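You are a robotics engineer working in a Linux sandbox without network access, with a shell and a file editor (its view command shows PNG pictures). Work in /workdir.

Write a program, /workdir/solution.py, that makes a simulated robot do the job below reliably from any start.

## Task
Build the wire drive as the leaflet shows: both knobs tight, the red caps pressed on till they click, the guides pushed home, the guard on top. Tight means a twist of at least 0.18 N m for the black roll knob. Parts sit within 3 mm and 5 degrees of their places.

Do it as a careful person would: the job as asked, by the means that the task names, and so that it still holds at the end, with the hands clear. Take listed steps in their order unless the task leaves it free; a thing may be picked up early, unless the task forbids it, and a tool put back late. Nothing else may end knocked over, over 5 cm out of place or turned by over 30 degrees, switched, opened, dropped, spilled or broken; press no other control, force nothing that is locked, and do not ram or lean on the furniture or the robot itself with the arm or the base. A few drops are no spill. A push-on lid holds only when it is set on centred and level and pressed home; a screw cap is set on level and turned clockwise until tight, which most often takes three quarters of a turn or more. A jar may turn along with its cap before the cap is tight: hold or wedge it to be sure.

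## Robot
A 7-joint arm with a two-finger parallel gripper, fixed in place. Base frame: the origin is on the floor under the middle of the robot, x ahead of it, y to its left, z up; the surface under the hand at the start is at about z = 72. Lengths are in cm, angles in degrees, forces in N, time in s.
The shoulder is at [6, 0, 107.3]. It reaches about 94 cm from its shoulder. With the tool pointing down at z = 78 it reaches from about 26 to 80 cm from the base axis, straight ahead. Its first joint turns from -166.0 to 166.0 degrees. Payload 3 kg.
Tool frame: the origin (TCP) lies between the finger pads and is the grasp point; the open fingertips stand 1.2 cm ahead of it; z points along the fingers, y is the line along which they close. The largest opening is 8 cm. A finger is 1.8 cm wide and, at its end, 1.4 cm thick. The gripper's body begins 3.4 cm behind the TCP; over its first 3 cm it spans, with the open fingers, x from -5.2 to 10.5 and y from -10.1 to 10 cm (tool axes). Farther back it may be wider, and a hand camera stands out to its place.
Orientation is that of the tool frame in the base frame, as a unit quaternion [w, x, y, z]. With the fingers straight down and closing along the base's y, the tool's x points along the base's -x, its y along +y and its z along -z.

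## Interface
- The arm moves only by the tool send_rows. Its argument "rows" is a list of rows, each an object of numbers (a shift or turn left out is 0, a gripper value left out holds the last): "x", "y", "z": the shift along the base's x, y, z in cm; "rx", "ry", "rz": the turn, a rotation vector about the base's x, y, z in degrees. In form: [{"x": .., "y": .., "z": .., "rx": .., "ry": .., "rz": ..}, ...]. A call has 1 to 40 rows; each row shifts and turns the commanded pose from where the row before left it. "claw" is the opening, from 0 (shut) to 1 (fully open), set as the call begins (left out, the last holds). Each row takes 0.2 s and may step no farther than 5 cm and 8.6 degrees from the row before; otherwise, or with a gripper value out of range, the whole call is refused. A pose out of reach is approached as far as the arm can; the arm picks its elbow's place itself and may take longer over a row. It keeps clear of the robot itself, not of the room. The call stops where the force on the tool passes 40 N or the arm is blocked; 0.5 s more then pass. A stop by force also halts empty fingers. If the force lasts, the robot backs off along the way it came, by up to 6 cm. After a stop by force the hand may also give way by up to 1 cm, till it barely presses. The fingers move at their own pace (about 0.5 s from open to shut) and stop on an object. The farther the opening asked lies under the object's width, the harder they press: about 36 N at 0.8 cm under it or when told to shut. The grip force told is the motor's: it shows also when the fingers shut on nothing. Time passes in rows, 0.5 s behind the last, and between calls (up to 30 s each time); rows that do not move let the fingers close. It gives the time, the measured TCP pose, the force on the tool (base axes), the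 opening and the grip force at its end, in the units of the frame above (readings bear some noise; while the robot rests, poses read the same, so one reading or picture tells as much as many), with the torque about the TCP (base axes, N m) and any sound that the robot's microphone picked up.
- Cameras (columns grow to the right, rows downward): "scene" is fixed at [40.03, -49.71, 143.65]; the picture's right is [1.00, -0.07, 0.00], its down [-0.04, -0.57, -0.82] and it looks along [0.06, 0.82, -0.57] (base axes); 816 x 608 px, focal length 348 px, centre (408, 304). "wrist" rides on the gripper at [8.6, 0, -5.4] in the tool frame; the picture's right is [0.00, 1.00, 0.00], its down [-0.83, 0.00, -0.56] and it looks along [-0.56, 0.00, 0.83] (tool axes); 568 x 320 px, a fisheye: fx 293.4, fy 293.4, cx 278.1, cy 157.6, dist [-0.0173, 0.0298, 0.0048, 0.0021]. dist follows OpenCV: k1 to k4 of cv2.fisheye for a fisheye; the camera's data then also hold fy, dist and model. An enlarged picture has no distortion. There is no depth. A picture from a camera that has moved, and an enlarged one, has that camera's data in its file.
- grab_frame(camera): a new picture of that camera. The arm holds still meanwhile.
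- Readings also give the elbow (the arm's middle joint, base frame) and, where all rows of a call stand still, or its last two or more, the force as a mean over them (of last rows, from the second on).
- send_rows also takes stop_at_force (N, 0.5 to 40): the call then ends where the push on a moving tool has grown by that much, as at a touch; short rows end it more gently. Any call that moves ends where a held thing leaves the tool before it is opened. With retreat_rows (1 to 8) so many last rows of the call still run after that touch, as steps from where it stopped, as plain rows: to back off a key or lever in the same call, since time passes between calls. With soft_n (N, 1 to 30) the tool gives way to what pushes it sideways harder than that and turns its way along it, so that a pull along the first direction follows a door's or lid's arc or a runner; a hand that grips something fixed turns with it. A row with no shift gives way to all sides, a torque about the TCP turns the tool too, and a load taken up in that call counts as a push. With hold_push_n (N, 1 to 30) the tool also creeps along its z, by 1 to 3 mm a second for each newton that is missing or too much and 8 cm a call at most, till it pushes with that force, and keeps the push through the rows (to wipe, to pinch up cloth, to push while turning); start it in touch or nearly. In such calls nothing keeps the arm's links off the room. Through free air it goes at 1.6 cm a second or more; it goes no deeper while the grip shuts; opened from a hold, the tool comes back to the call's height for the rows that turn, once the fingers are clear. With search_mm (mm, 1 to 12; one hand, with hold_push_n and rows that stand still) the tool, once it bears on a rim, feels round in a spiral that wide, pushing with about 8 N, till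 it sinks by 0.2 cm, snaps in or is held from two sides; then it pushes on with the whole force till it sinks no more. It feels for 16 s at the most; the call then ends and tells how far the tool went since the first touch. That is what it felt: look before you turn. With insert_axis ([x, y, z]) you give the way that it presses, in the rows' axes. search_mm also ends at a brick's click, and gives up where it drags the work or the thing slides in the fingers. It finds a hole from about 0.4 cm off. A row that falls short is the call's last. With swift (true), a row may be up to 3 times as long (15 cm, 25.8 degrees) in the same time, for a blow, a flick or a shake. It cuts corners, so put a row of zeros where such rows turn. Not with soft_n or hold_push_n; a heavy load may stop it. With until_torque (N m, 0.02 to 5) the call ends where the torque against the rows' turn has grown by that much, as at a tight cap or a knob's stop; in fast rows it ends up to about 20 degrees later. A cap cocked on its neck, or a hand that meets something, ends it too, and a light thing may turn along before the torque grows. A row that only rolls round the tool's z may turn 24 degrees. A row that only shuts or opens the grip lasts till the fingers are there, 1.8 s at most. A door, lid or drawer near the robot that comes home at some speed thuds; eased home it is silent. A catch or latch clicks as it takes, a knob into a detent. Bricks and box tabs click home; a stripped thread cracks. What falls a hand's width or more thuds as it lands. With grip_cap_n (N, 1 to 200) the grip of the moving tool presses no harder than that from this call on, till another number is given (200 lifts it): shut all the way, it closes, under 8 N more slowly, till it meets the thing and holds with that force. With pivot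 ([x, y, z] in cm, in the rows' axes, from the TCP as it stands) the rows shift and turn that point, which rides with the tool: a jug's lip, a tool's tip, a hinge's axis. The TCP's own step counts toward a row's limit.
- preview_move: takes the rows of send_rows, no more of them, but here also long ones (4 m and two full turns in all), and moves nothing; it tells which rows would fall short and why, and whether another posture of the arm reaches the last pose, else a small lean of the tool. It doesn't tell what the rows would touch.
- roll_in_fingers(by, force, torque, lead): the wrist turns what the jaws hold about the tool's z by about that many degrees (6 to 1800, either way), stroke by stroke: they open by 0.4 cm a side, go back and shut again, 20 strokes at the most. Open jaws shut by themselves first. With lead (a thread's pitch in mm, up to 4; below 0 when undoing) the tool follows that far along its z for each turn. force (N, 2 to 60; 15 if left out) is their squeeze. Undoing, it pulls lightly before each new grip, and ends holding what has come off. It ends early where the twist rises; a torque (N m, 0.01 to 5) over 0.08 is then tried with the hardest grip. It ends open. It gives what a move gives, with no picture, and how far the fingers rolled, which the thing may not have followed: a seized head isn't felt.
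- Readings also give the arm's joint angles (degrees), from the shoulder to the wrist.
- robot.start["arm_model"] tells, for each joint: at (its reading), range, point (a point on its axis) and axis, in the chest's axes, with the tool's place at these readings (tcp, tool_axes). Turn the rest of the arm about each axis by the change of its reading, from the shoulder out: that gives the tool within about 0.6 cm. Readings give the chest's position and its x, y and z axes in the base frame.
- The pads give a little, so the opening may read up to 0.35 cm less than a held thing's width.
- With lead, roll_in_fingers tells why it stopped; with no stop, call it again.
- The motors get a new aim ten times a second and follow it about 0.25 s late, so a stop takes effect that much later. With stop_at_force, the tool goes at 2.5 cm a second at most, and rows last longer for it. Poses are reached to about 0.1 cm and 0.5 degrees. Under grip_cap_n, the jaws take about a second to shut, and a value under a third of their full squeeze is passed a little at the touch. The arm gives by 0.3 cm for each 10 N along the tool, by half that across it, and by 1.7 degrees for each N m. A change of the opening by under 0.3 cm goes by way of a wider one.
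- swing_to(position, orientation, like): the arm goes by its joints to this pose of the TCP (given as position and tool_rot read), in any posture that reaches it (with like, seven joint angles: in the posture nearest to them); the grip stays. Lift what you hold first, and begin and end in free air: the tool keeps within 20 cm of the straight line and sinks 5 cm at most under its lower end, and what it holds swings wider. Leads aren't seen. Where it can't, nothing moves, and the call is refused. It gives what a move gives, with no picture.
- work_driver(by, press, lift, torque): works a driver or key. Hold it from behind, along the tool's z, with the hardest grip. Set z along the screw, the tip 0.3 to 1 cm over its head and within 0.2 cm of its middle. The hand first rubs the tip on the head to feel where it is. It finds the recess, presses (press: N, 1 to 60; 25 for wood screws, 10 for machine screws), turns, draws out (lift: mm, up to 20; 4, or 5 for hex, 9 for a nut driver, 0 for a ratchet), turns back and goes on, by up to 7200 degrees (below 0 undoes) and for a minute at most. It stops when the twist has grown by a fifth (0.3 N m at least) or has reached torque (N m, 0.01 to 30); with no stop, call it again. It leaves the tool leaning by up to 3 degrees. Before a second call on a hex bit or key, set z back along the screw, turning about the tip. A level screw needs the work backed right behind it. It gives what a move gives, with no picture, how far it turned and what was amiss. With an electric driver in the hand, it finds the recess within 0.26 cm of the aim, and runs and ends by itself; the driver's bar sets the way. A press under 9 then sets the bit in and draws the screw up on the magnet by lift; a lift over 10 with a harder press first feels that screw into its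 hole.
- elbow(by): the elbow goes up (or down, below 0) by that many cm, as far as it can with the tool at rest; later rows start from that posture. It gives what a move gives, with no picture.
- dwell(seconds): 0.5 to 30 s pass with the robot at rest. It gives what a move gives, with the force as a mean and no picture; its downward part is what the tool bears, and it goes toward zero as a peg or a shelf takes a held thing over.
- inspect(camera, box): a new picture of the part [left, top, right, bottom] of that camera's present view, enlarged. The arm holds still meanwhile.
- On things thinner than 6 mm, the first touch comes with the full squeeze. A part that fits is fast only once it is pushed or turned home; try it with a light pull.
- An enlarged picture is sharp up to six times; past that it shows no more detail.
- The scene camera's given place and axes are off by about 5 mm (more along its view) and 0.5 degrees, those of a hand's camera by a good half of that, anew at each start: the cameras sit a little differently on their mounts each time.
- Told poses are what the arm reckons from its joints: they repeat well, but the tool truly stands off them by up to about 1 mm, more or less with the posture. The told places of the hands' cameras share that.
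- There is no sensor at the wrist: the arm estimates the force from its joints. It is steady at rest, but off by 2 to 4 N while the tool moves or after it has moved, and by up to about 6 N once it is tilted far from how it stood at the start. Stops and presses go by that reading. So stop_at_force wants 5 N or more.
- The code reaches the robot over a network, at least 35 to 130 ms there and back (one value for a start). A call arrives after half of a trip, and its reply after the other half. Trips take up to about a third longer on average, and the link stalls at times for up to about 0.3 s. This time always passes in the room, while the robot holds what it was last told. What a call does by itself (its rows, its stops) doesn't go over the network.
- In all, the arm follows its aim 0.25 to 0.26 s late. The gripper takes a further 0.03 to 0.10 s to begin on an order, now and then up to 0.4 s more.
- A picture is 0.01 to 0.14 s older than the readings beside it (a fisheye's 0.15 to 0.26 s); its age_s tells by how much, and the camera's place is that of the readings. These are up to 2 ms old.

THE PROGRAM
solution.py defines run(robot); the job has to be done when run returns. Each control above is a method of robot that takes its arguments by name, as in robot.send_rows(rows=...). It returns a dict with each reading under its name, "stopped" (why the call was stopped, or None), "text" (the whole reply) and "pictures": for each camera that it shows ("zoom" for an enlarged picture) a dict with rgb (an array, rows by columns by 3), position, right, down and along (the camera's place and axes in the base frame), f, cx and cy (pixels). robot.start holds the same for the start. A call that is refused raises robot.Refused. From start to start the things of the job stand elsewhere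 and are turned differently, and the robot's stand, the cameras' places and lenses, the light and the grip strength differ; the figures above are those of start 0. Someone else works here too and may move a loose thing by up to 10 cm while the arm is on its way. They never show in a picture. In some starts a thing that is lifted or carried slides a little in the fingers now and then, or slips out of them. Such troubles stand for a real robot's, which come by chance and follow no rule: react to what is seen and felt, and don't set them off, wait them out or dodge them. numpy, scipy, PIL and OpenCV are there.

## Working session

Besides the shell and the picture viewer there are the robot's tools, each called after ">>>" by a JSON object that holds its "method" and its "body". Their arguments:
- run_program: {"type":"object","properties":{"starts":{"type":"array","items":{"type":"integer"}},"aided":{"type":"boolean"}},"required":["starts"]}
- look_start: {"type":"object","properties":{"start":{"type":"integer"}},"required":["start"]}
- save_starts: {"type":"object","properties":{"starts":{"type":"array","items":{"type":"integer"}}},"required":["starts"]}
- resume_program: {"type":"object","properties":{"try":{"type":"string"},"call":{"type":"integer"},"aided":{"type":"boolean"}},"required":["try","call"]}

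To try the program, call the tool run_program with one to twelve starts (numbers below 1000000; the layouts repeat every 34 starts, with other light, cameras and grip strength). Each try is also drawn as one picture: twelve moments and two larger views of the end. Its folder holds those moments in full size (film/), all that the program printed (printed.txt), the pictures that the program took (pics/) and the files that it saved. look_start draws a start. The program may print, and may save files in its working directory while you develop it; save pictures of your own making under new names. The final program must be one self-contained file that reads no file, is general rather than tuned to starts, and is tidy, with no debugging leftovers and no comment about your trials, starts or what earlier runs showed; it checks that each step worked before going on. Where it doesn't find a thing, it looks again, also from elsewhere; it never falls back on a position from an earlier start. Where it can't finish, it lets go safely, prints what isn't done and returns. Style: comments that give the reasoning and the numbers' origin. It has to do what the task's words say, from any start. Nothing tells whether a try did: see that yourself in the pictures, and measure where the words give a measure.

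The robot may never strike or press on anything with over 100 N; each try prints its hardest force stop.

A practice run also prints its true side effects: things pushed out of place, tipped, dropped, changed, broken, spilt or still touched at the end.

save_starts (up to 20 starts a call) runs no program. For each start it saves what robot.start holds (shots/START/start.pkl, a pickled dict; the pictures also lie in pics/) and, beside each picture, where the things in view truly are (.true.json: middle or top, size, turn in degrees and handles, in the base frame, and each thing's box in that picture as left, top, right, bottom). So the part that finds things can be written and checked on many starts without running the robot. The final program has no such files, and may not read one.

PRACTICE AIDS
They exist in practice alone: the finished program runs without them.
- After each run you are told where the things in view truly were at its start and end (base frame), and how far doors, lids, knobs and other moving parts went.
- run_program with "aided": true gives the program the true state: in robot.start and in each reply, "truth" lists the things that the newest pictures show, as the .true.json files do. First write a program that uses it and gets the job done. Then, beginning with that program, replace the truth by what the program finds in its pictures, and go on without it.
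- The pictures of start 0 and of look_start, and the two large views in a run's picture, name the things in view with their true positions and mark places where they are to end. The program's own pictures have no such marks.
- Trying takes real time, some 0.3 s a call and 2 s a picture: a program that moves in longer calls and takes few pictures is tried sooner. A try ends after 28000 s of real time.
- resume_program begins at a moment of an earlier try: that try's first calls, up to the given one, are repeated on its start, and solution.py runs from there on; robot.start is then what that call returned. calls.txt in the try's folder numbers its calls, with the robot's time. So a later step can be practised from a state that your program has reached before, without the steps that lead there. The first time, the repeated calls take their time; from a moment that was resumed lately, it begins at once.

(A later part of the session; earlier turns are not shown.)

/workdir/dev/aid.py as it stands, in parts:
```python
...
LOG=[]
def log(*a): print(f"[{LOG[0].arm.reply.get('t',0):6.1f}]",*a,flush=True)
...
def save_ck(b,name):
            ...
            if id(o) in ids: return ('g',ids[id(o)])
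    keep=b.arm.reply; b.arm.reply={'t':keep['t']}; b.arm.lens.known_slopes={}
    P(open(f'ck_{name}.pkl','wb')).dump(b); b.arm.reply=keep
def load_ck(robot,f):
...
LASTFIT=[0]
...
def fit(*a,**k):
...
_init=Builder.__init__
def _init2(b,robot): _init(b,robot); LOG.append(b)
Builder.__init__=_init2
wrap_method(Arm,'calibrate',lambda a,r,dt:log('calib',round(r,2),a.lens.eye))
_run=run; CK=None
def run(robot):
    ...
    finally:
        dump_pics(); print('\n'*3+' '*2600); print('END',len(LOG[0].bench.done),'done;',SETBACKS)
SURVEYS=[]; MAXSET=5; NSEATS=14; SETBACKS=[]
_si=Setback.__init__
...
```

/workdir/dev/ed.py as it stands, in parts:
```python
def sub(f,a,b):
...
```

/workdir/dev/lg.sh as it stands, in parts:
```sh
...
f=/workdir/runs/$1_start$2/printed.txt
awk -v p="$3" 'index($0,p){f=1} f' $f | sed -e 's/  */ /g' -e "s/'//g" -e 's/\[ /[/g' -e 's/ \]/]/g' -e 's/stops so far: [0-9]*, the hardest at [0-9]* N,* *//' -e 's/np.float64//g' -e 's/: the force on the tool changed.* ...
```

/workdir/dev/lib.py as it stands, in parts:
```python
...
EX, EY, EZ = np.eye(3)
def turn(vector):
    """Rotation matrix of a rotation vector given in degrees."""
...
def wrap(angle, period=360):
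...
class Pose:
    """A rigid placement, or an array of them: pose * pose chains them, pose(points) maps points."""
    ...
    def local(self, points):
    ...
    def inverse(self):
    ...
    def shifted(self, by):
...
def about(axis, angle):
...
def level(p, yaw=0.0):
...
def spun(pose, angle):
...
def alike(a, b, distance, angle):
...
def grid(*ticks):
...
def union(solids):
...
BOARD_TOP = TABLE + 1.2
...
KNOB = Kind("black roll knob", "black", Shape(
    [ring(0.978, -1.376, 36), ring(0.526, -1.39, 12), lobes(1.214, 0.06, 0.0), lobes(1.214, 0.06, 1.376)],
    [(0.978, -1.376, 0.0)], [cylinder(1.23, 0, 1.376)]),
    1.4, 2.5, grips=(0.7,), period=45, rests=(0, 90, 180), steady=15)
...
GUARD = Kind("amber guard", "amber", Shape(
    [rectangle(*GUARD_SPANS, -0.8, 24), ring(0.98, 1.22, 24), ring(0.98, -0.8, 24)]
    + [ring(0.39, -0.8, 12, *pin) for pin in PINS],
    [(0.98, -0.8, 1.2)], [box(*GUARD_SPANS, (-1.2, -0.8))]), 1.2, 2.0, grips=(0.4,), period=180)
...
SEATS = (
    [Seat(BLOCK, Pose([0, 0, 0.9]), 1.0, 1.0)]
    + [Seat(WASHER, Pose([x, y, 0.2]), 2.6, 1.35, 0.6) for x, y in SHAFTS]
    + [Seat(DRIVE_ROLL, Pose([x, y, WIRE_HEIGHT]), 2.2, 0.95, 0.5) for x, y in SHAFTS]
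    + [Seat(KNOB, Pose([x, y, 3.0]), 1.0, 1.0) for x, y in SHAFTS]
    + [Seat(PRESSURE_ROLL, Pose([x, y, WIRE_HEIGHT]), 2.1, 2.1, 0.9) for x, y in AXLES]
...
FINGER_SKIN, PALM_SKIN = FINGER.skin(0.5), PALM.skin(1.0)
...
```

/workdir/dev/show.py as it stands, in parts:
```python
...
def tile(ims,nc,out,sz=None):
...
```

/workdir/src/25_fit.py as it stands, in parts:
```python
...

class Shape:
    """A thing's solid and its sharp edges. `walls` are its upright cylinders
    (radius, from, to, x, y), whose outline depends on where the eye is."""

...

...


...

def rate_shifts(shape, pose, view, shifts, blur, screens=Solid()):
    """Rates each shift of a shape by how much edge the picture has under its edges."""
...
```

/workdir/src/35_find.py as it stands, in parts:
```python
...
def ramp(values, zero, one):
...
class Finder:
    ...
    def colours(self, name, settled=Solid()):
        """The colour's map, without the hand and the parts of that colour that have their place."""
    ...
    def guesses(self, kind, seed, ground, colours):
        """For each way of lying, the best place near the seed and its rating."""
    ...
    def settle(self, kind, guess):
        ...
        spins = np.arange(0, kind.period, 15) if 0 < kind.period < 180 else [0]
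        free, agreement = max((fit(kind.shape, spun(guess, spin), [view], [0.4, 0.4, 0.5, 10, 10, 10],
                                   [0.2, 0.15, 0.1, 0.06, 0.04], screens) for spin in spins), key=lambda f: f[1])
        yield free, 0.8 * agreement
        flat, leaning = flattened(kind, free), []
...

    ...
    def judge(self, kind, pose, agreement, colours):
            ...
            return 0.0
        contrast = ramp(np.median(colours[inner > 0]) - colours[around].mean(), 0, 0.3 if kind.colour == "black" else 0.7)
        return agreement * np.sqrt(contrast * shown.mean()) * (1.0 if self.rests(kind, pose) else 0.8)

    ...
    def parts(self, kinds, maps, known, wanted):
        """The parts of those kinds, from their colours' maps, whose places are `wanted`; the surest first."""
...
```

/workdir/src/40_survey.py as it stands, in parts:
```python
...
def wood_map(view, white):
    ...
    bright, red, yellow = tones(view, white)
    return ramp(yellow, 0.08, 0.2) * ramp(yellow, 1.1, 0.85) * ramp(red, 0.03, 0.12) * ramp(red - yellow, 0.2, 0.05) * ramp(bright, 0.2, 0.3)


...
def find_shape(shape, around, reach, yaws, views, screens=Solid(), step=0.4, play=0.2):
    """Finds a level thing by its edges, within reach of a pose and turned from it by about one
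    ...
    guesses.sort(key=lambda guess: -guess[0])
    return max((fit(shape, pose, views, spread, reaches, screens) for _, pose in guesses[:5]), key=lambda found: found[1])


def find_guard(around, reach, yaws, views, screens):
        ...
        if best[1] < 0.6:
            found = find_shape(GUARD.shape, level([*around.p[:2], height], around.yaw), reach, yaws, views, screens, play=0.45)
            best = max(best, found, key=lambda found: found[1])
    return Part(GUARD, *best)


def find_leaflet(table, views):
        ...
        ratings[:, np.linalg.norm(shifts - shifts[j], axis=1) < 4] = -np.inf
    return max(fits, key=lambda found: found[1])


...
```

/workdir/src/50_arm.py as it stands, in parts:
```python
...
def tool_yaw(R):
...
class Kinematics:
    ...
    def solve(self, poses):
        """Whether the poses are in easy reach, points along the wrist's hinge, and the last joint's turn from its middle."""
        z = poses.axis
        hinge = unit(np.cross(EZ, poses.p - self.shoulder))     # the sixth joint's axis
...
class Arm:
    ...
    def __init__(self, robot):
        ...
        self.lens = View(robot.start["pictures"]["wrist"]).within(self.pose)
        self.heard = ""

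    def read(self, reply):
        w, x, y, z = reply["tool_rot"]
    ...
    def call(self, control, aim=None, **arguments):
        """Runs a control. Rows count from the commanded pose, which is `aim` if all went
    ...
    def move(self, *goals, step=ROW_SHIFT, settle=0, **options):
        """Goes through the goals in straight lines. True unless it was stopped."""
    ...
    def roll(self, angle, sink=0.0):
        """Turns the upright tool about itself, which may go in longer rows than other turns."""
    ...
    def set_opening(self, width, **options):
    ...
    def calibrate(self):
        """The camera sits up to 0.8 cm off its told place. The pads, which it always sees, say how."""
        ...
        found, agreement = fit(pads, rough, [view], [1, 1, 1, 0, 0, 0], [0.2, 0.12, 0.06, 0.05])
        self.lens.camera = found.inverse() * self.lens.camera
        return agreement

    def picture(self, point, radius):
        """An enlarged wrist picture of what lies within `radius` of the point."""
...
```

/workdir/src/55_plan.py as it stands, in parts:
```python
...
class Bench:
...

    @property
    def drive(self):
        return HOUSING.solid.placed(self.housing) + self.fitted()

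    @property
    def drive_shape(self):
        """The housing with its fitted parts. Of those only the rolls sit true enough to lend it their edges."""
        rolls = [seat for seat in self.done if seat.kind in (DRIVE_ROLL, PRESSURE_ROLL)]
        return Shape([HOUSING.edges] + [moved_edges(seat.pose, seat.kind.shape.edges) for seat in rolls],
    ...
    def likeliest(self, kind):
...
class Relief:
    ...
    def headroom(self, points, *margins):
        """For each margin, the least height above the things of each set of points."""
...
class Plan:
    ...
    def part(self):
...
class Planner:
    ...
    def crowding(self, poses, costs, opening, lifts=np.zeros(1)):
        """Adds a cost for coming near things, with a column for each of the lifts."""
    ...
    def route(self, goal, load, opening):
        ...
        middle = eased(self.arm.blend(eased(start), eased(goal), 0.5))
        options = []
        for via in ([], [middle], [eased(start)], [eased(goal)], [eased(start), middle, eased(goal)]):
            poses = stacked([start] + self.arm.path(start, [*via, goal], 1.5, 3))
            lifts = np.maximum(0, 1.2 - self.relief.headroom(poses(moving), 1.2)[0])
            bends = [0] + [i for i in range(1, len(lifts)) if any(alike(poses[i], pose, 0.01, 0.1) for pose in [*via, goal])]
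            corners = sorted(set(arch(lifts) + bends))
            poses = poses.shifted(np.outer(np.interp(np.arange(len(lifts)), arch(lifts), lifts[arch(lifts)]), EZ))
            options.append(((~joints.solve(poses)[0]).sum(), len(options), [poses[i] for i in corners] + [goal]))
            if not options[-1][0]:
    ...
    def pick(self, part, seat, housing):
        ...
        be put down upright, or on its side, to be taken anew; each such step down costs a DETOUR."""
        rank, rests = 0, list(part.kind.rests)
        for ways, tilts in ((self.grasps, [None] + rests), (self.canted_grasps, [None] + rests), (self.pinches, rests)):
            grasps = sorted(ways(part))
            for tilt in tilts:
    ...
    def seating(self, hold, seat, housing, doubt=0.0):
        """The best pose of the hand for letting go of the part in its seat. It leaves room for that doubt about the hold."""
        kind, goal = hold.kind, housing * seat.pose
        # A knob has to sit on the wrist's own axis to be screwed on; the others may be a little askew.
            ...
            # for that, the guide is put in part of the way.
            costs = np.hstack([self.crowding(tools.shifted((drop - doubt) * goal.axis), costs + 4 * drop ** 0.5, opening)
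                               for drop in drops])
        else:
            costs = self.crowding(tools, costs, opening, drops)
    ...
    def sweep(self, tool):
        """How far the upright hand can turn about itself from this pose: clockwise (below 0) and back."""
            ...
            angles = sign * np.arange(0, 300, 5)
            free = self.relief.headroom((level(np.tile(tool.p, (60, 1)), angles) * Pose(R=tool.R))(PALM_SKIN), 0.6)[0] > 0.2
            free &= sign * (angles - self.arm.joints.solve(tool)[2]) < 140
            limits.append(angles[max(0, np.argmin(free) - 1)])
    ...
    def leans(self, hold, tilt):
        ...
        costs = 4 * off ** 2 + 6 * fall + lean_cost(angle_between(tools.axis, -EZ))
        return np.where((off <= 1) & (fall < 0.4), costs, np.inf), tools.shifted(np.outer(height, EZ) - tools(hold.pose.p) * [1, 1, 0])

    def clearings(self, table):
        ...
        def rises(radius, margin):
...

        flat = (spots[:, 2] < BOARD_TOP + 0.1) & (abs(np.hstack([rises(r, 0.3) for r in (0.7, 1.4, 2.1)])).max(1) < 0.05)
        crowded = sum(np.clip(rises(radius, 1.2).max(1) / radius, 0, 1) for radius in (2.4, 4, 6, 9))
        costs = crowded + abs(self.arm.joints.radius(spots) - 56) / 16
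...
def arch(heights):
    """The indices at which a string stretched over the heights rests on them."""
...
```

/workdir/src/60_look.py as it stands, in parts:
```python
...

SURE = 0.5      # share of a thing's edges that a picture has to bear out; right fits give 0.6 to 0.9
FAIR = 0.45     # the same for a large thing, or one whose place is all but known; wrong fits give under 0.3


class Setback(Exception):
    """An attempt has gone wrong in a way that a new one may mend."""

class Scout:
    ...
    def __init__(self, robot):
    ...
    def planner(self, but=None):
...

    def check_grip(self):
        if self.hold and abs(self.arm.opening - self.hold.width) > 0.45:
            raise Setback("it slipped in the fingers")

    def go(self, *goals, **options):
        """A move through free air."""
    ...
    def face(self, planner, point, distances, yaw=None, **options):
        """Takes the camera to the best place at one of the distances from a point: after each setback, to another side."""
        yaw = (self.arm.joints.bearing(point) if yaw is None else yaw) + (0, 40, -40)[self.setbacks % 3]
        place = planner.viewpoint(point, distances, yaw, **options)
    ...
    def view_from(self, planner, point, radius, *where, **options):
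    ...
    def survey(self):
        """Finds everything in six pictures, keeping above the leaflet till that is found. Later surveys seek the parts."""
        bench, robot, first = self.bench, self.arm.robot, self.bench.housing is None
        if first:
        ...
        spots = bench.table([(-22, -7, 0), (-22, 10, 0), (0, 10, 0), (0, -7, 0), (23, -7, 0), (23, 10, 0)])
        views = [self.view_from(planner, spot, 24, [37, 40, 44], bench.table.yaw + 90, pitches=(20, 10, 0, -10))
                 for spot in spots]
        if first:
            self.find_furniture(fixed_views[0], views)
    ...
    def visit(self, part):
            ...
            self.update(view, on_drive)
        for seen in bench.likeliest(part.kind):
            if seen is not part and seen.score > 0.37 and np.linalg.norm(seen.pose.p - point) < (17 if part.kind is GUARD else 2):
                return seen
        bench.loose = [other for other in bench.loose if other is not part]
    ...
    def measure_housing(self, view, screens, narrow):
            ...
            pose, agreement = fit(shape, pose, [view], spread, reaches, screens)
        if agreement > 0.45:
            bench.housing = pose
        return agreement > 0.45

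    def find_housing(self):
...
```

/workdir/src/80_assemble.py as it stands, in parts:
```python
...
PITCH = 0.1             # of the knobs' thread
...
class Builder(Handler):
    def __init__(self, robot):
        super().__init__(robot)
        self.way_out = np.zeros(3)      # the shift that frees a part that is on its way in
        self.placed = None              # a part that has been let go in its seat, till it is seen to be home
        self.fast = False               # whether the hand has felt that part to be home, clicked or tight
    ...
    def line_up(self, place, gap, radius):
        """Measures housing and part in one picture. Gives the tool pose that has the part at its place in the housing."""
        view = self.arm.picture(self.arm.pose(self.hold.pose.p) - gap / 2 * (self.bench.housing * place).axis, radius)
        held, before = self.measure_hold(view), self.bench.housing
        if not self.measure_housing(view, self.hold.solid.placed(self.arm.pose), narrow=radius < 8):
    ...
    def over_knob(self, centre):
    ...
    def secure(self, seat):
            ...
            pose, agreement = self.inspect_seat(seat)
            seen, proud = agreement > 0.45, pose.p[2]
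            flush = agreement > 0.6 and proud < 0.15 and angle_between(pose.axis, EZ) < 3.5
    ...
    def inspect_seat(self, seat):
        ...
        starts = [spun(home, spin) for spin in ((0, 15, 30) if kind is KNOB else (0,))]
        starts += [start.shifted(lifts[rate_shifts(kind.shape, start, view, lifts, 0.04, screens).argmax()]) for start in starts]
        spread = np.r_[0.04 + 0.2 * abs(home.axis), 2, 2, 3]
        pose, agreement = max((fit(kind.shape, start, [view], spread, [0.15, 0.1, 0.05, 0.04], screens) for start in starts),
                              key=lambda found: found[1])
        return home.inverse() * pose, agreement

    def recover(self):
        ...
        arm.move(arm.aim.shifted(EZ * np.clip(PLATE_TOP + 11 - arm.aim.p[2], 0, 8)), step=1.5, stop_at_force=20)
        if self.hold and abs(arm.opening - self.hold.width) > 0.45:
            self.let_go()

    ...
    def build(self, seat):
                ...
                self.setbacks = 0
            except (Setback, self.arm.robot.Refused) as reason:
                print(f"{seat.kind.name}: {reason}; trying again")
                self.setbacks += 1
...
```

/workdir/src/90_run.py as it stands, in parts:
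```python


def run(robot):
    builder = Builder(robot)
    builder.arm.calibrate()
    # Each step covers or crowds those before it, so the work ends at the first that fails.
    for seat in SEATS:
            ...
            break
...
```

```bash
cd /workdir; cat > dev/xk.py <<'E'

SEATS[:]=[SEATS[1],SEATS[3],SEATS[5]]
def kyaw(b):
    r=b.arm.robot.inspect(camera='wrist',box=[200,80,360,240]); c=b.arm.pose.p
    ks=[t for t in r['truth'] if t['name']=='black roll knob']
    k=min(ks,key=lambda t:np.linalg.norm(np.array(t['centre'])[:2]-c[:2]))
    return k['yaw'],k['centre'][2]
def slow(b,n,step,tag,every=3):
    a=b.arm; M=[]
    for i in range(n):
        a.roll(step); M.append(a.reply['moment'][2])
        if i%every==every-1:
            log('K',tag,'hand',round(tool_yaw(a.pose.R)%360),'knob',kyaw(b),'M',round(np.mean(M[-every:]),3),'Fz',round(a.force[2],1),'g',a.reply['finger_force'])
    return np.mean(M)
_st=Builder.start_thread
def st(b,pl):
    log('K begin hand',round(tool_yaw(b.arm.pose.R)%360),kyaw(b)); r=_st(b,pl); log('K first',r[1],round(tool_yaw(b.arm.pose.R)%360),kyaw(b)); return r
Builder.start_thread=st
def screw(self,planner,centre,turned):
    arm,width=self.arm,KNOB.width
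    arm.set_opening(width+.5); self.go(self.over_knob(centre))
    ahead,back=planner.sweep(arm.aim); end=spun(self.over_knob(centre),-ahead); pos=[-ahead]
    def wind(stroke):
        arm.set_opening(width+.5); self.go(self.over_knob(centre)); arm.roll(stroke-pos[0]); self.go(spun(end,-stroke)); pos[0]=0
    wind(72); log('K air',round(slow(self,12,-6,'air',99),3))
    wind(72); arm.set_opening(0,grip_cap_n=36); log('K free',round(slow(self,12,-6,'free',99),3)); turned+=72
    y0=kyaw(self)[0]
    while turned<THREAD-150:
        s=min(back-ahead,THREAD-149-turned); wind(s); arm.set_opening(0); arm.roll(-s,PITCH*s/360); turned+=s; log('K stroke',s,turned,kyaw(self))
    for k in range(5):
        wind(144); arm.set_opening(0); y=kyaw(self)[0]; slow(self,24,-6,'on',2); 
        if abs(wrap(kyaw(self)[0]-y))<100: break
    wind(72); arm.set_opening(0); log('K plateau',round(slow(self,12,-6,'slip',6),3))
    arm.call('dwell',arm.aim,seconds=20); log('K dwelt',kyaw(self),arm.reply['moment'])
    # top press
    wind(144); top=self.bench.housing.p[2]+4.4+1.2
    base=arm.aim; self.go(Pose([*base.p[:2],top+.5],base.R)); arm.set_opening(1.5)
    log('K air2',round(slow(self,12,-6,'air',99),3))
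    arm.move(Pose([*base.p[:2],top-1.5],arm.aim.R),step=.1,stop_at_force=28); log('K pressed',arm.pose.p,arm.force)
    M=[]
    for i in range(12):
        arm.call('send_rows',None,rows=[{'rz':-6}],hold_push_n=30); M.append(arm.reply['moment'][2])
        if i%4==3: log('K top',kyaw(self),round(np.mean(M[-4:]),3),arm.force.round(1),arm.pose.p)
    arm.move(Pose([*base.p[:2],top+.5],arm.aim.R),step=.3); arm.set_opening(width+.5)
    self.go(Pose([*base.p[:2],top+.5],end.R)); self.go(self.over_knob(centre)); arm.set_opening(0)
    slow(self,8,6,'undo',2); arm.set_opening(width+.5,grip_cap_n=200)
    return True
Builder.screw=screw
E
cat > /tmp/e.py <<'E'
from ed import *
sub('src/35_find.py','''        contrast = ramp(np.median(colours[inner > 0]) - colours[around].mean(), 0, 0.3 if kind.colour == "black" else 0.7)
''','''        excess = np.median(colours[inner > 0]) - colours[around].mean()
        contrast = ramp(excess, 0, 0.3 if kind.colour == "black" else 0.7)
''')
f='src/40_survey.py'
sub(f,'''    return ramp(yellow, 0.08, 0.2) * ramp(yellow, 1.1, 0.85) * ramp(red, 0.03, 0.12) * ramp(red - yellow, 0.2, 0.05) * ramp(bright, 0.2, 0.3)
''','''    hue = ramp(yellow, 0.08, 0.2) * ramp(yellow, 1.1, 0.85) * ramp(red, 0.03, 0.12) * ramp(red - yellow, 0.2, 0.05)
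    return hue * ramp(bright, 0.2, 0.3)
''')
sub(f,'''    options = []
    for yaw in range(0, 360, 3):
        u, v, _ = abs(level([0, 0, 0], yaw).local(grid(np.arange(-38, 39), np.arange(-38, 39), [0]))).T.reshape(3, 77, 77)
''','''    options, window = [], grid(np.arange(-38, 39), np.arange(-38, 39), [0]).reshape(77, 77, 3)
    for yaw in range(0, 360, 3):
        u, v, _ = np.moveaxis(abs(window @ about(EZ, yaw)), -1, 0)
''')
sub(f,'''    return max((fit(shape, pose, views, spread, reaches, screens) for _, pose in guesses[:5]), key=lambda found: found[1])
''','''    return best_fit(fit(shape, pose, views, spread, reaches, screens) for _, pose in guesses[:5])
''')
sub(f,'''            found = find_shape(GUARD.shape, level([*around.p[:2], height], around.yaw), reach, yaws, views, screens, play=0.45)
            best = max(best, found, key=lambda found: found[1])
''','''            flat = level([*around.p[:2], height], around.yaw)
            best = best_fit([best, find_shape(GUARD.shape, flat, reach, yaws, views, screens, play=0.45)])
''')
sub(f,'''    return max(fits, key=lambda found: found[1])
''','''    return best_fit(fits)
''')
sub('src/25_fit.py','''def rate_shifts(''','''def best_fit(fits):
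    return max(fits, key=lambda found: found[1])


def rate_shifts(''')
sub('src/35_find.py','''        free, agreement = max((fit(kind.shape, spun(guess, spin), [view], [0.4, 0.4, 0.5, 10, 10, 10],
                                   [0.2, 0.15, 0.1, 0.06, 0.04], screens) for spin in spins), key=lambda f: f[1])
''','''        free, agreement = best_fit(fit(kind.shape, spun(guess, spin), [view], [0.4, 0.4, 0.5, 10, 10, 10],
                                       [0.2, 0.15, 0.1, 0.06, 0.04], screens) for spin in spins)
''')
sub('src/50_arm.py','''        """Whether the poses are in easy reach, points along the wrist's hinge, and the last joint's turn from its middle."""
''','''        """Whether the poses are in easy reach, points along the wrist's hinge, and the last joint's turn."""
''')
f='src/55_plan.py'
sub(f,'''            bends = [0] + [i for i in range(1, len(lifts)) if any(alike(poses[i], pose, 0.01, 0.1) for pose in [*via, goal])]
            corners = sorted(set(arch(lifts) + bends))
            poses = poses.shifted(np.outer(np.interp(np.arange(len(lifts)), arch(lifts), lifts[arch(lifts)]), EZ))
''','''            rests = arch(lifts)
            corners = sorted(set(rests).union(*(np.flatnonzero(alike(poses, bend, 0.01, 0.1)) for bend in via)))
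            poses = poses.shifted(np.outer(np.interp(np.arange(len(lifts)), rests, lifts[rests]), EZ))
''')
sub(f,'''        """The best pose of the hand for letting go of the part in its seat. It leaves room for that doubt about the hold."""
''','''        """The best pose of the hand for letting go of the part in its seat, with room for that doubt about the hold."""
''')
sub(f,'''            costs = np.hstack([self.crowding(tools.shifted((drop - doubt) * goal.axis), costs + 4 * drop ** 0.5, opening)
                               for drop in drops])
''','''            costs = np.hstack([self.crowding(tools.shifted((drop - doubt) * goal.axis), costs, opening)
                               for drop in drops]) + 4 * drops ** 0.5
''')
sub(f,'''            free = self.relief.headroom((level(np.tile(tool.p, (60, 1)), angles) * Pose(R=tool.R))(PALM_SKIN), 0.6)[0] > 0.2
''','''            tools = level(np.tile(tool.p, (len(angles), 1)), angles) * Pose(R=tool.R)
            free = self.relief.headroom(tools(PALM_SKIN), 0.6)[0] > 0.2
''')
sub(f,'''        return np.where((off <= 1) & (fall < 0.4), costs, np.inf), tools.shifted(np.outer(height, EZ) - tools(hold.pose.p) * [1, 1, 0])
''','''        shifts = np.outer(height, EZ) - tools(hold.pose.p) * [1, 1, 0]
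        return np.where((off <= 1) & (fall < 0.4), costs, np.inf), tools.shifted(shifts)
''')
sub(f,'''        flat = (spots[:, 2] < BOARD_TOP + 0.1) & (abs(np.hstack([rises(r, 0.3) for r in (0.7, 1.4, 2.1)])).max(1) < 0.05)
''','''        unevenness = abs(np.hstack([rises(radius, 0.3) for radius in (0.7, 1.4, 2.1)])).max(1)
        flat = (spots[:, 2] < BOARD_TOP + 0.1) & (unevenness < 0.05)
''')
sub(f,'''        rank, rests = 0, list(part.kind.rests)
        for ways, tilts in ((self.grasps, [None] + rests), (self.canted_grasps, [None] + rests), (self.pinches, rests)):
''','''        rank, rests = 0, part.kind.rests
        for ways, tilts in ((self.grasps, [None, *rests]), (self.canted_grasps, [None, *rests]), (self.pinches, rests)):
''')
f='src/60_look.py'
sub(f,'''FAIR = 0.45     # the same for a large thing, or one whose place is all but known; wrong fits give under 0.3
''','''FAIR = 0.45     # the same for a large thing, or one whose place is all but known
''')
sub(f,'''    def check_grip(self):
        if self.hold and abs(self.arm.opening - self.hold.width) > 0.45:
''','''    @property
    def slipped(self):
        """Whether the jaws no longer stand on the held part's width; the pads' give explains 0.35 cm."""
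        return bool(self.hold) and abs(self.arm.opening - self.hold.width) > 0.45

    def check_grip(self):
        if self.slipped:
''')
sub(f,'''        """Takes the camera to the best place at one of the distances from a point: after each setback, to another side."""
''','''        """Takes the camera to the best place at one of the distances from a point; after a setback, to another side."""
''')
sub(f,'''        """Finds everything in six pictures, keeping above the leaflet till that is found. Later surveys seek the parts."""
''','''        """Finds everything in six pictures. The first time, it keeps above wherever the leaflet may stand."""
''')
sub(f,'''        for seen in bench.likeliest(part.kind):
            if seen is not part and seen.score > 0.37 and np.linalg.norm(seen.pose.p - point) < (17 if part.kind is GUARD else 2):
''','''        in_view = 17 if part.kind is GUARD else 2
        for seen in bench.likeliest(part.kind):
            if seen is not part and seen.score > 0.37 and np.linalg.norm(seen.pose.p - point) < in_view:
''')
sub(f,'''        if agreement > 0.45:
            bench.housing = pose
        return agreement > 0.45
''','''        if agreement > FAIR:
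            bench.housing = pose
        return agreement > FAIR
''')
f='src/80_assemble.py'
sub(f,'''        view = self.arm.picture(self.arm.pose(self.hold.pose.p) - gap / 2 * (self.bench.housing * place).axis, radius)
''' if False else '''        """Measures housing and part in one picture. Gives the tool pose that has the part at its place in the housing."""
''','''        """Measures housing and part in one picture. Gives the tool pose that has the part at that place in it."""
''')
sub(f,'''agreement > 0.45, pose.p[2]''','''agreement > FAIR, pose.p[2]''')
sub(f,'''        starts += [start.shifted(lifts[rate_shifts(kind.shape, start, view, lifts, 0.04, screens).argmax()]) for start in starts]
        spread = np.r_[0.04 + 0.2 * abs(home.axis), 2, 2, 3]
        pose, agreement = max((fit(kind.shape, start, [view], spread, [0.15, 0.1, 0.05, 0.04], screens) for start in starts),
                              key=lambda found: found[1])
''','''        starts += [start.shifted(lifts[rate_shifts(kind.shape, start, view, lifts, 0.04, screens).argmax()])
                   for start in starts]
        spread, reaches = np.r_[0.04 + 0.2 * abs(home.axis), 2, 2, 3], [0.15, 0.1, 0.05, 0.04]
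        pose, agreement = best_fit(fit(kind.shape, start, [view], spread, reaches, screens) for start in starts)
''')
sub(f,'''        if self.hold and abs(arm.opening - self.hold.width) > 0.45:
''','''        if self.slipped:
''')
E
cp -r src /tmp/src_before_tidy; PYTHONPATH=$PYTHONPATH:/workdir/dev python3 /tmp/e.py; awk 'length>120{print FILENAME":"FNR": "length}' src/*.py; dev/build.sh dev/aid.py dev/xk.py
```

```text
(no output)
```

>>> {"method": "run_program", "body": {"starts": [201,194,125,114], "aided": true}}

```text
start 201: the program ran to its end; ended at 374 s after 337 calls; force stops 1, the hardest at 41 N; side effects: none; picture: runs/027_start201/film.png
truly, at the start (base frame, cm): wire drive housing middle [40.7, 56.2, 78.1], turned -45.0 degrees; brass thrust washer middle [12.6, 65.9, 74.2], turned -45.0 degrees; blue drive roll middle [33.4, 66.2, 73.2], turned 137.0 degrees; black pressure roll middle [29.6, 47.4, 72.6], turned -134.0 degrees; brass thrust washer middle [18.5, 60.0, 74.2], turned -45.0 degrees; blue drive roll middle [26.1, 70.6, 73.8], turned -15.0 degrees; black pressure roll middle [39.0, 31.3, 72.6], turned -135.0 degrees; white inlet guide middle [27.0, 79.8, 73.9], turned 45.0 degrees; brass outlet guide middle [51.6, 35.5, 73.9], turned -135.0 degrees; brass guide block middle [10.2, 61.0, 73.9], turned 136.0 degrees; amber guard middle [59.4, 43.1, 75.2], turned -45.0 degrees; black roll knob middle [14.7, 54.4, 73.4], turned 17.0 degrees; red axle cap middle [52.7, 52.4, 72.7], turned 61.0 degrees; black roll knob middle [25.5, 51.9, 73.4], turned 1.0 degrees; red axle cap middle [53.2, 28.2, 73.9], turned 0.0 degrees
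truly, at the end (base frame, cm): wire drive housing middle [40.6, 56.2, 78.1], turned -45.0 degrees; blue drive roll middle [33.4, 66.2, 73.2], turned 137.0 degrees; black pressure roll middle [29.6, 47.4, 72.6], turned -134.0 degrees; brass thrust washer middle [18.5, 60.0, 74.2], turned -45.0 degrees; blue drive roll middle [34.7, 55.2, 79.2], turned -46.0 degrees; black pressure roll middle [39.0, 31.3, 72.6], turned -135.0 degrees; white inlet guide middle [27.0, 79.8, 73.9], turned 45.0 degrees; brass outlet guide middle [51.6, 35.5, 73.9], turned -135.0 degrees; brass guide block middle [10.2, 61.0, 73.9], turned 136.0 degrees; amber guard middle [59.4, 43.1, 75.2], turned -45.0 degrees; black roll knob middle [34.7, 55.2, 81.2], turned 44.0 degrees; red axle cap middle [52.7, 52.4, 72.7], turned 61.0 degrees; black roll knob middle [25.5, 51.9, 73.4], turned 1.0 degrees; red axle cap middle [53.2, 28.2, 73.9], turned 0.0 degrees; roll board middle [22.6, 70.0, 73.3], turned -45.0 degrees; guard board middle [54.4, 38.2, 73.1], turned -45.0 degrees
                                                                                                                                                                                                                                                                                                                                                                                                                                                                                                                                                                                                                                                                                                                                                                                                                                                                                                                                                                                                                                                                                                                                                                                                                                                                                                                                                                              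                                                                                                                                                                                                                                                                                                                                                                                                                                                                                                                                                                                                                                                                                                                                                                                                                                                                                                                                                                                                                                                                                                                                                                                                      
END 3 done; []

start 194: the program ran to its end; ended at 427 s after 370 calls; force stops 0; side effects: none; picture: runs/027_start194/film.png
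truly, at the start (base frame, cm): wire drive housing middle [19.5, 71.7, 78.1], turned -176.0 degrees; brass thrust washer middle [-7.7, 55.5, 74.2], turned 0.0 degrees; blue drive roll middle [13.0, 52.5, 72.6], turned -5.0 degrees; black pressure roll middle [22.5, 56.6, 72.6], turned -73.0 degrees; brass thrust washer middle [0.7, 55.5, 74.2], turned 0.0 degrees; blue drive roll middle [-6.6, 50.1, 73.2], turned 112.0 degrees; black pressure roll middle [44.1, 48.7, 72.6], turned 123.0 degrees; white inlet guide middle [-7.3, 75.6, 73.9], turned 90.0 degrees; brass outlet guide middle [41.0, 65.0, 73.9], turned -81.0 degrees; brass guide block middle [6.5, 62.6, 73.9], turned -146.0 degrees; amber guard middle [39.5, 75.9, 75.2], turned 8.0 degrees; black roll knob middle [4.8, 82.7, 73.4], turned 134.0 degrees; red axle cap middle [17.5, 51.8, 72.7], turned 102.0 degrees; black roll knob middle [6.9, 48.7, 73.4], turned -132.0 degrees; red axle cap middle [33.7, 62.0, 73.9], turned 14.0 degrees
truly, at the end (base frame, cm): wire drive housing middle [19.5, 71.7, 78.1], turned -176.0 degrees; blue drive roll middle [22.6, 76.8, 79.2], turned 4.0 degrees; black pressure roll middle [22.5, 56.6, 72.6], turned -73.0 degrees; brass thrust washer middle [0.7, 55.5, 74.2], turned 0.0 degrees; black pressure roll middle [44.1, 48.7, 72.6], turned 123.0 degrees; white inlet guide middle [-7.3, 75.6, 73.9], turned 90.0 degrees; brass outlet guide middle [41.0, 65.0, 73.9], turned -81.0 degrees; brass guide block middle [6.5, 62.6, 73.9], turned -146.0 degrees; amber guard middle [39.5, 75.9, 75.2], turned 8.0 degrees; black roll knob middle [22.6, 76.8, 81.2], turned 173.0 degrees; red axle cap middle [17.5, 51.8, 72.7], turned 102.0 degrees; black roll knob middle [6.9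, 48.7, 73.4], turned -132.0 degrees; red axle cap middle [33.7, 62.0, 73.9], turned 14.0 degrees; wire drive leaflet middle [22.5, 100.2, 85.3], turned -8.0 degrees; guard board middle [40.6, 68.9, 73.1], turned 8.0 degrees; roll board middle [-3.5, 65.5, 73.3], turned 0.0 degrees
                                                                                                                                                                                                                                                                                                                                                                                                                                                                                                                                                                                                                                                                                                                                                                                                                                                                                                                                                                                                                                                                                                                                                                                                                                                                                                                                                                                                                                                                                                                                                                                                                                                                                                                                                                                                                                                                                                                                                                                                                                                                                                                                                                                                     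                                                                                                                                                                                                                                                                                                                                                                               
END 3 done; []

start 125: the program ran to its end; ended at 362 s after 335 calls; force stops 0; side effects: none; picture: runs/027_start125/film.png
truly, at the start (base frame, cm): wire drive housing middle [25.7, 65.3, 78.1], turned 1.0 degrees; brass thrust washer middle [0.1, 48.1, 74.2], turned 6.0 degrees; blue drive roll middle [13.1, 60.8, 73.3], turned 174.0 degrees; black pressure roll middle [32.1, 44.3, 72.6], turned -65.0 degrees; brass thrust washer middle [8.4, 49.0, 74.2], turned 6.0 degrees; blue drive roll middle [20.2, 46.5, 72.6], turned 66.0 degrees; black pressure roll middle [44.5, 43.8, 72.6], turned 116.0 degrees; white inlet guide middle [-1.6, 68.1, 73.9], turned 96.0 degrees; brass outlet guide middle [46.9, 58.0, 73.9], turned -91.0 degrees; brass guide block middle [13.3, 75.2, 73.9], turned 118.0 degrees; amber guard middle [47.2, 68.9, 75.2], turned -1.0 degrees; black roll knob middle [0.7, 57.3, 74.6], turned 144.0 degrees; red axle cap middle [36.8, 59.3, 72.9], turned 84.0 degrees; black roll knob middle [7.4, 71.5, 74.6], turned -34.0 degrees; red axle cap middle [28.6, 77.5, 72.7], turned 152.0 degrees; roll board middle [3.3, 58.5, 73.3], turned 6.0 degrees
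truly, at the end (base frame, cm): wire drive housing middle [25.6, 65.2, 78.1], turned 1.0 degrees; brass thrust washer middle [0.1, 48.1, 74.2], turned 6.0 degrees; blue drive roll middle [13.1, 60.8, 73.3], turned 174.0 degrees; black pressure roll middle [32.1, 44.3, 72.6], turned -65.0 degrees; blue drive roll middle [22.3, 60.2, 79.2], turned 124.0 degrees; black pressure roll middle [44.5, 43.8, 72.6], turned 116.0 degrees; white inlet guide middle [-1.6, 68.1, 73.9], turned 96.0 degrees; brass outlet guide middle [46.9, 58.0, 73.9], turned -91.0 degrees; brass guide block middle [13.3, 75.2, 73.9], turned 118.0 degrees; amber guard middle [47.2, 68.9, 75.2], turned -1.0 degrees; black roll knob middle [0.7, 57.3, 74.6], turned 144.0 degrees; red axle cap middle [36.8, 59.3, 72.9], turned 84.0 degrees; black roll knob middle [22.3, 60.2, 81.2], turned 16.0 degrees; red axle cap middle [28.6, 77.5, 72.7], turned 152.0 degrees; roll board middle [3.3, 58.5, 73.3], turned 6.0 degrees; guard board middle [47.1, 61.9, 73.1], turned -1.0 degrees
                                                                                                                                                                                                                                                                                                                                                                                                                                                                                                                                                                                                                                                                                                                                                                                                                                                                                                                                                                                                                                                                                                                                                                                                                                                                                                                                                                                        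                                                                                                                                                                                                                                                                                                                                                                                                                                                                                                                                                                                                                                                                                                                                                                                                                                                                                                                                                                                                                                                                                                                                                                                            
END 3 done; []

start 114: the program ran to its end; ended at 389 s after 350 calls; force stops 0; side effects: none; picture: runs/027_start114/film.png
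truly, at the start (base frame, cm): wire drive housing middle [24.0, 53.5, 78.1], turned 0.0 degrees; brass thrust washer middle [-2.5, 39.3, 74.2], turned -2.0 degrees; blue drive roll middle [16.1, 33.8, 72.6], turned -150.0 degrees; black pressure roll middle [50.7, 35.4, 72.6], turned -127.0 degrees; brass thrust washer middle [5.9, 39.0, 74.2], turned -2.0 degrees; blue drive roll middle [1.8, 51.6, 73.8], turned -103.0 degrees; black pressure roll middle [25.4, 40.5, 72.6], turned -47.0 degrees; white inlet guide middle [-1.4, 59.3, 73.9], turned 88.0 degrees; brass outlet guide middle [46.9, 47.5, 73.9], turned -92.0 degrees; brass guide block middle [13.4, 52.7, 72.5], turned 63.0 degrees; amber guard middle [47.5, 58.4, 75.2], turned -2.0 degrees; black roll knob middle [-0.7, 67.0, 73.4], turned -98.0 degrees; red axle cap middle [27.4, 65.9, 72.7], turned -83.0 degrees; black roll knob middle [2.6, 33.7, 73.4], turned -122.0 degrees; red axle cap middle [35.6, 57.2, 72.7], turned -158.0 degrees; folded blue t-shirt middle [-26.8, 52.7, 74.9], turned 1.0 degrees
truly, at the end (base frame, cm): wire drive housing middle [24.0, 53.4, 78.1], turned 0.0 degrees; brass thrust washer middle [-2.5, 39.3, 74.2], turned -2.0 degrees; blue drive roll middle [16.1, 33.8, 72.6], turned -150.0 degrees; black pressure roll middle [50.7, 35.4, 72.6], turned -127.0 degrees; blue drive roll middle [20.5, 48.5, 79.2], turned -121.0 degrees; black pressure roll middle [25.4, 40.5, 72.6], turned -47.0 degrees; white inlet guide middle [-1.4, 59.3, 73.9], turned 88.0 degrees; brass outlet guide middle [46.9, 47.5, 73.9], turned -92.0 degrees; brass guide block middle [13.4, 52.7, 72.5], turned 63.0 degrees; amber guard middle [47.5, 58.4, 75.2], turned -2.0 degrees; black roll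 knob middle [3.6, 70.3, 73.4], turned -98.0 degrees; red axle cap middle [27.4, 65.9, 72.7], turned -83.0 degrees; black roll knob middle [20.5, 48.5, 81.2], turned -106.0 degrees; red axle cap middle [35.6, 57.2, 72.7], turned -158.0 degrees; roll board middle [2.0, 49.1, 73.3], turned -2.0 degrees; guard board middle [47.2, 51.4, 73.1], turned -2.0 degrees
                                                                                                                                                                                                                                                                                                                                                                                                                                                                                                                                                                                                                                                                                                                                                                                                                                                                                                                                                                                                                                                                                                                                                                                                                                                                                                                                                                                                                                                                                                                                                                                                                                                                                                                                                                                                                                                                                                                                                                                                                                                                                                                      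                                                                                                                                                                                                                                                                                                                                                                                                                                  
END 3 done; [(2, 'the fingers missed it')]
```

```bash
cd /workdir; for s in 201 194 125 114; do echo == $s; grep " K " runs/027_start$s/printed.txt | sed -e 's/^\[ *[0-9.]*\] K //' -e 's/np.float64//g' -e 's/  */ /g' -e 's/ Fz [-0-9.]*//' -e 's/, 8[0-9]\.[0-9])/)/' | awk '{printf "%s; ", $0}'; echo; grep -i "40 N\|41 N\|hardest at 4" runs/027_start$s/printed.txt | head -2 | cut -c1-300; done
```

```text
== 201
begin hand 178 (67.0); first 210 328 (-143.0); air 0.131; free 0.087; stroke 275 557 (-131.0); stroke 275 832 (-46.0); stroke 275 1107 (39.0); stroke 275 1382 (124.0); stroke 275 1657 (-151.0); stroke 275 1932 (-65.0); stroke 79 2011 (-144.0); on hand 100 knob (-157.0) M 0.015 g 25.1; on hand 88 knob (-169.0) M 0.17 g 24.6; on hand 76 knob (179.0) M 0.075 g 24.7; on hand 64 knob (167.0) M 0.095 g 25.1; on hand 52 knob (156.0) M 0.075 g 24.9; on hand 40 knob (144.0) M 0.07 g 25.0; on hand 28 knob (131.0) M 0.12 g 24.7; on hand 16 knob (119.0) M 0.135 g 25.6; on hand 3 knob (107.0) M 0.08 g 25.5; on hand 352 knob (96.0) M 0.005 g 25.4; on hand 340 knob (84.0) M 0.08 g 24.5; on hand 328 knob (72.0) M 0.165 g 25.3; on hand 100 knob (60.0) M 0.1 g 24.8; on hand 88 knob (52.0) M 0.205 g 25.0; on hand 76 knob (45.0) M 0.315 g 25.0; on hand 64 knob (42.0) M 0.385 g 25.2; on hand 52 knob (41.0) M 0.215 g 25.0; on hand 40 knob (40.0) M 0.3 g 25.0; on hand 28 knob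 (40.0) M 0.305 g 24.5; on hand 16 knob (40.0) M 0.32 g 24.9; on hand 4 knob (39.0) M 0.235 g 25.1; on hand 352 knob (39.0) M 0.32 g 25.4; on hand 340 knob (39.0) M 0.28 g 25.6; on hand 328 knob (39.0) M 0.38 g 24.6; slip hand 4 knob (38.0) M 0.35 g 24.5; slip hand 328 knob (37.0) M 0.405 g 24.7; plateau 0.377; dwelt (37.0) [-0.11, 0.35, 0.12]; air2 0.124; pressed [34.71 55.19 83.82] [-0.1 -3. 5.1]; top (37.0) 0.225 [ 4.3 -5.7 30.7] [35.12 55.3 83.8 ]; top (36.0) 0.35 [10.4 -9.9 29. ] [35.58 55.08 83.81]; top (36.0) 0.315 [-1. 0.8 5.1] [35.71 54.86 83.82]; undo hand 339 knob (36.0) M 0.005 g 24.7; undo hand 351 knob (38.0) M -0.165 g 25.3; undo hand 3 knob (38.0) M -0.05 g 25.0; undo hand 15 knob (44.0) M -0.215 g 24.5; 
[ 356.6]    send_rows n=1 {'hold_push_n': 30} -> [35.71 54.86 83.82] err None F [-1.   0.8  5.1] M [-0.04, 0.09, -0.03] op 1.62 | ['stops so far: 1, the hardest at 41 N', 'stopped in row 1: the force on the tool passed its limit at 41 N (the readings are from after the stop); the c']
[ 358.3]    send_rows n=5 {} -> [34.76 55.08 84.35] err [ 0.061 -0.074  0.064] F [ 1.   0.2 -0.6] M [0.06, 0.14, -0.01] op 1.64 | ['stops so far: 1, the hardest at 41 N']
== 194
begin hand 194 (-156.0); first 210 344 (-6.0); air 0.076; free 0.028; stroke 275 557 (9.0); stroke 275 832 (93.0); stroke 275 1107 (177.0); stroke 275 1382 (-98.0); stroke 275 1657 (-13.0); stroke 275 1932 (71.0); stroke 79 2011 (-8.0); on hand 115 knob (-20.0) M 0.005 g 25.1; on hand 103 knob (-32.0) M 0.045 g 24.4; on hand 92 knob (-44.0) M 0.03 g 25.1; on hand 79 knob (-56.0) M -0.005 g 25.5; on hand 67 knob (-68.0) M 0.05 g 24.6; on hand 56 knob (-80.0) M 0.06 g 24.8; on hand 44 knob (-92.0) M 0.12 g 24.7; on hand 32 knob (-104.0) M 0.02 g 24.6; on hand 19 knob (-116.0) M 0.075 g 24.7; on hand 7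 knob (-128.0) M 0.02 g 24.1; on hand 356 knob (-140.0) M 0.055 g 25.0; on hand 344 knob (-152.0) M 0.045 g 24.6; on hand 116 knob (-163.0) M 0.115 g 25.4; on hand 104 knob (-175.0) M 0.28 g 25.2; on hand 92 knob (175.0) M 0.485 g 25.4; on hand 80 knob (174.0) M 0.475 g 25.1; on hand 68 knob (173.0) M 0.345 g 24.7; on hand 56 knob (173.0) M 0.315 g 25.1; on hand 44 knob (173.0) M 0.325 g 24.7; on hand 32 knob (172.0) M 0.305 g 25.0; on hand 20 knob (172.0) M 0.48 g 25.2; on hand 8 knob (172.0) M 0.29 g 24.3; on hand 356 knob (171.0) M 0.325 g 25.0; on hand 344 knob (171.0) M 0.29 g 25.4; slip hand 20 knob (170.0) M 0.313 g 25.3; slip hand 344 knob (169.0) M 0.322 g 24.8; plateau 0.317; dwelt (169.0) [0.23, 0.02, 0.09]; air2 0.027; pressed [22.64 76.74 83.82] [-0.1 -1.6 3.1]; top (169.0) 0.15 [ 0.3 -5.3 25.9] [23.04 76.93 83.83]; top (168.0) 0.278 [ 9.6 -7.5 30.4] [23.51 76.85 83.83]; top (168.0) 0.298 [ 15. -13.4 30.8] [23.86 76.6 83.82]; undo hand 356 knob (169.0) M -0.175 g 25.7; undo hand 7 knob (170.0) M -0.305 g 24.8; undo hand 19 knob (170.0) M -0.22 g 24.5; undo hand 32 knob (173.0) M -0.235 g 24.8; 
== 125
begin hand 189 (21.0); first 205 344 (176.0); air -0.038; free -0.052; stroke 275 552 (-169.0); stroke 275 827 (-84.0); stroke 275 1102 (0.0); stroke 275 1377 (85.0); stroke 275 1652 (170.0); stroke 275 1927 (-105.0); stroke 84 2011 (171.0); on hand 116 knob (159.0) M -0.015 g 34.3; on hand 104 knob (147.0) M -0.085 g 33.9; on hand 92 knob (135.0) M -0.025 g 34.0; on hand 80 knob (123.0) M -0.02 g 33.6; on hand 68 knob (111.0) M -0.1 g 34.2; on hand 56 knob (99.0) M -0.05 g 33.9; on hand 44 knob (87.0) M -0.01 g 34.3; on hand 32 knob (75.0) M -0.165 g 34.0; on hand 20 knob (63.0) M -0.07 g 33.8; on hand 8 knob (51.0) M -0.13 g 33.9; on hand 356 knob (39.0) M -0.055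 g 34.0; on hand 344 knob (27.0) M -0.09 g 34.2; on hand 116 knob (15.0) M -0.01 g 33.8; on hand 104 knob (4.0) M 0.09 g 33.9; on hand 92 knob (-6.0) M 0.165 g 33.4; on hand 80 knob (-9.0) M 0.25 g 34.0; on hand 68 knob (-9.0) M 0.28 g 33.5; on hand 56 knob (-10.0) M 0.26 g 34.2; on hand 44 knob (-10.0) M 0.23 g 33.8; on hand 32 knob (-10.0) M 0.155 g 34.4; on hand 20 knob (-11.0) M 0.265 g 34.2; on hand 8 knob (-11.0) M 0.135 g 33.7; on hand 356 knob (-11.0) M 0.35 g 33.5; on hand 344 knob (-12.0) M 0.11 g 34.1; slip hand 20 knob (-12.0) M 0.22 g 34.2; slip hand 344 knob (-13.0) M 0.193 g 34.0; plateau 0.207; dwelt (-13.0) [0.28, -0.11, -0.1]; air2 -0.068; pressed [22.52 60.27 83.87] [-1.2 -4.5 4.5]; top (-13.0) 0.082 [ 3.2 -4.9 28.9] [22.83 60.51 83.85]; top (-13.0) 0.217 [ 8.9 -4.6 31.5] [23.26 60.43 83.88]; top (-13.0) 0.222 [15.2 -9.2 30.9] [23.55 60.26 83.87]; undo hand 356 knob (-13.0) M -0.235 g 33.9; undo hand 7 knob (-9.0) M -0.32 g 33.7; undo hand 20 knob (4.0) M -0.305 g 34.2; undo hand 32 knob (16.0) M -0.14 g 33.9; 
== 114
begin hand 187 (-76.0); first 205 343 (81.0); air 0.059; free 0.039; stroke 275 552 (93.0); stroke 275 827 (177.0); stroke 275 1102 (-98.0); stroke 275 1377 (-13.0); stroke 275 1652 (71.0); stroke 275 1927 (156.0); stroke 84 2011 (72.0); on hand 114 knob (60.0) M 0.08 g 21.6; on hand 102 knob (48.0) M 0.11 g 21.9; on hand 90 knob (36.0) M 0.095 g 22.0; on hand 78 knob (24.0) M -0.02 g 22.1; on hand 66 knob (12.0) M 0.145 g 22.1; on hand 54 knob (0.0) M 0.0 g 22.2; on hand 42 knob (-12.0) M 0.055 g 21.7; on hand 30 knob (-24.0) M 0.07 g 22.2; on hand 18 knob (-36.0) M -0.03 g 21.9; on hand 6 knob (-48.0) M 0.1 g 22.7; on hand 354 knob (-60.0) M 0.135 g 22.2; on hand 342 knob (-72.0) M 0.225 g 22.1; on hand 114 knob (-84.0) M 0.08 g 22.1; on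 hand 102 knob (-92.0) M 0.23 g 22.3; on hand 90 knob (-98.0) M 0.355 g 21.8; on hand 78 knob (-102.0) M 0.39 g 21.9; on hand 66 knob (-103.0) M 0.31 g 21.7; on hand 54 knob (-103.0) M 0.335 g 21.6; on hand 42 knob (-103.0) M 0.455 g 22.1; on hand 30 knob (-104.0) M 0.335 g 21.7; on hand 18 knob (-104.0) M 0.36 g 22.6; on hand 6 knob (-104.0) M 0.25 g 21.8; on hand 354 knob (-104.0) M 0.37 g 22.1; on hand 342 knob (-105.0) M 0.36 g 21.4; slip hand 18 knob (-106.0) M 0.39 g 22.0; slip hand 342 knob (-106.0) M 0.308 g 21.9; plateau 0.349; dwelt (-106.0) [-0.45, 0.07, -0.01]; air2 0.1; pressed [20.58 48.56 83.83] [1.3 0.6 2.2]; top (-107.0) 0.195 [ 4. -1.3 28.5] [20.9 48.74 83.82]; top (-107.0) 0.345 [ 8.9 -2.9 29.1] [21.19 48.66 83.82]; top (-107.0) 0.322 [15.9 -9.2 30.1] [21.41 48.48 83.81]; undo hand 353 knob (-107.0) M -0.105 g 21.8; undo hand 5 knob (-107.0) M -0.165 g 22.0; undo hand 17 knob (-106.0) M 0.025 g 22.1; undo hand 30 knob (-106.0) M -0.11 g 22.3; 
```

```bash
cd /workdir
cat > /tmp/e.py <<'E'
from ed import *
f='src/60_look.py'
sub(f,'''SURE = 0.5      # share of a thing's edges that a picture has to bear out; right fits give 0.6 to 0.9
FAIR = 0.45     # the same for a large thing, or one whose place is all but known


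''','''''')
sub('src/25_fit.py','''class Shape:
''','''SURE = 0.5      # share of a thing's edges that a picture has to bear out; right fits give 0.6 to 0.9
FAIR = 0.45     # the same for a large thing, or one whose place is all but known


class Shape:
''')
sub(f,'''        views = [self.view_from(planner, spot, 24, [37, 40, 44], bench.table.yaw + 90, pitches=(20, 10, 0, -10))
                 for spot in spots]
''','''        views = []
        for spot in spots:
            if not self.arm.calibrated:
                self.arm.calibrate()
            views += [self.view_from(planner, spot, 24, [37, 40, 44], bench.table.yaw + 90, pitches=(20, 10, 0, -10))]
        if not self.arm.calibrated:
            raise Setback("the camera does not show the pads clearly")
''')
f='src/50_arm.py'
sub(f,'''        self.lens.camera = found.inverse() * self.lens.camera
        return agreement
''','''        if agreement > FAIR:
            self.lens.camera, self.calibrated = found.inverse() * self.lens.camera, True
''')
sub(f,'''        self.heard = ""

''','''        self.calibrated = False
        self.heard = ""

''')
sub('src/90_run.py','''    builder.arm.calibrate()
''','')
f='src/80_assemble.py'
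sub(f,'''        super().__init__(robot)
''','''        super().__init__(robot)
        self.mishaps = Setback, robot.Refused, ValueError       # the last: a fit or a plan with nothing to go on
''')
sub(f,'''            except (Setback, self.arm.robot.Refused) as reason:
                print(f"{seat''','''            except self.mishaps as reason:
                print(f"{seat''')
sub(f,'''        except (Setback, self.arm.robot.Refused) as reason:
''','''        except self.mishaps as reason:
''')
sub('dev/aid.py',"log('calib',round(r,2),a.lens.eye)","log('calib',round(LASTFIT[0],2),a.lens.eye)")
sub('dev/aid.py',"keep=b.arm.reply; b.arm.reply=","mis=b.mishaps; b.mishaps=(); keep=b.arm.reply; b.arm.reply=")
sub('dev/aid.py',".dump(b); b.arm.reply=keep",".dump(b); b.arm.reply=keep; b.mishaps=mis")
sub('dev/aid.py',"def _init2(b,robot): _init(b,robot); LOG.append(b)","def _init2(b,robot): _init(b,robot); LOG.append(b); b.mishaps=b.mishaps[:2]")
sub('dev/aid.py',"print('\\n'*3+' '*2600); print('END'","print('\\n'*3+'.'*1500); print('END'") if False else None
E
PYTHONPATH=$PYTHONPATH:/workdir/dev python3 /tmp/e.py; awk 'length>120{print FILENAME":"FNR": "length}' src/*.py; dev/build.sh dev/aid.py; sed -n 1,10p src/60_look.py
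```

```text
# ---------------------------------------------------------------------------
# Getting about and looking
# ---------------------------------------------------------------------------

class Setback(Exception):
    """An attempt has gone wrong in a way that a new one may mend."""
```

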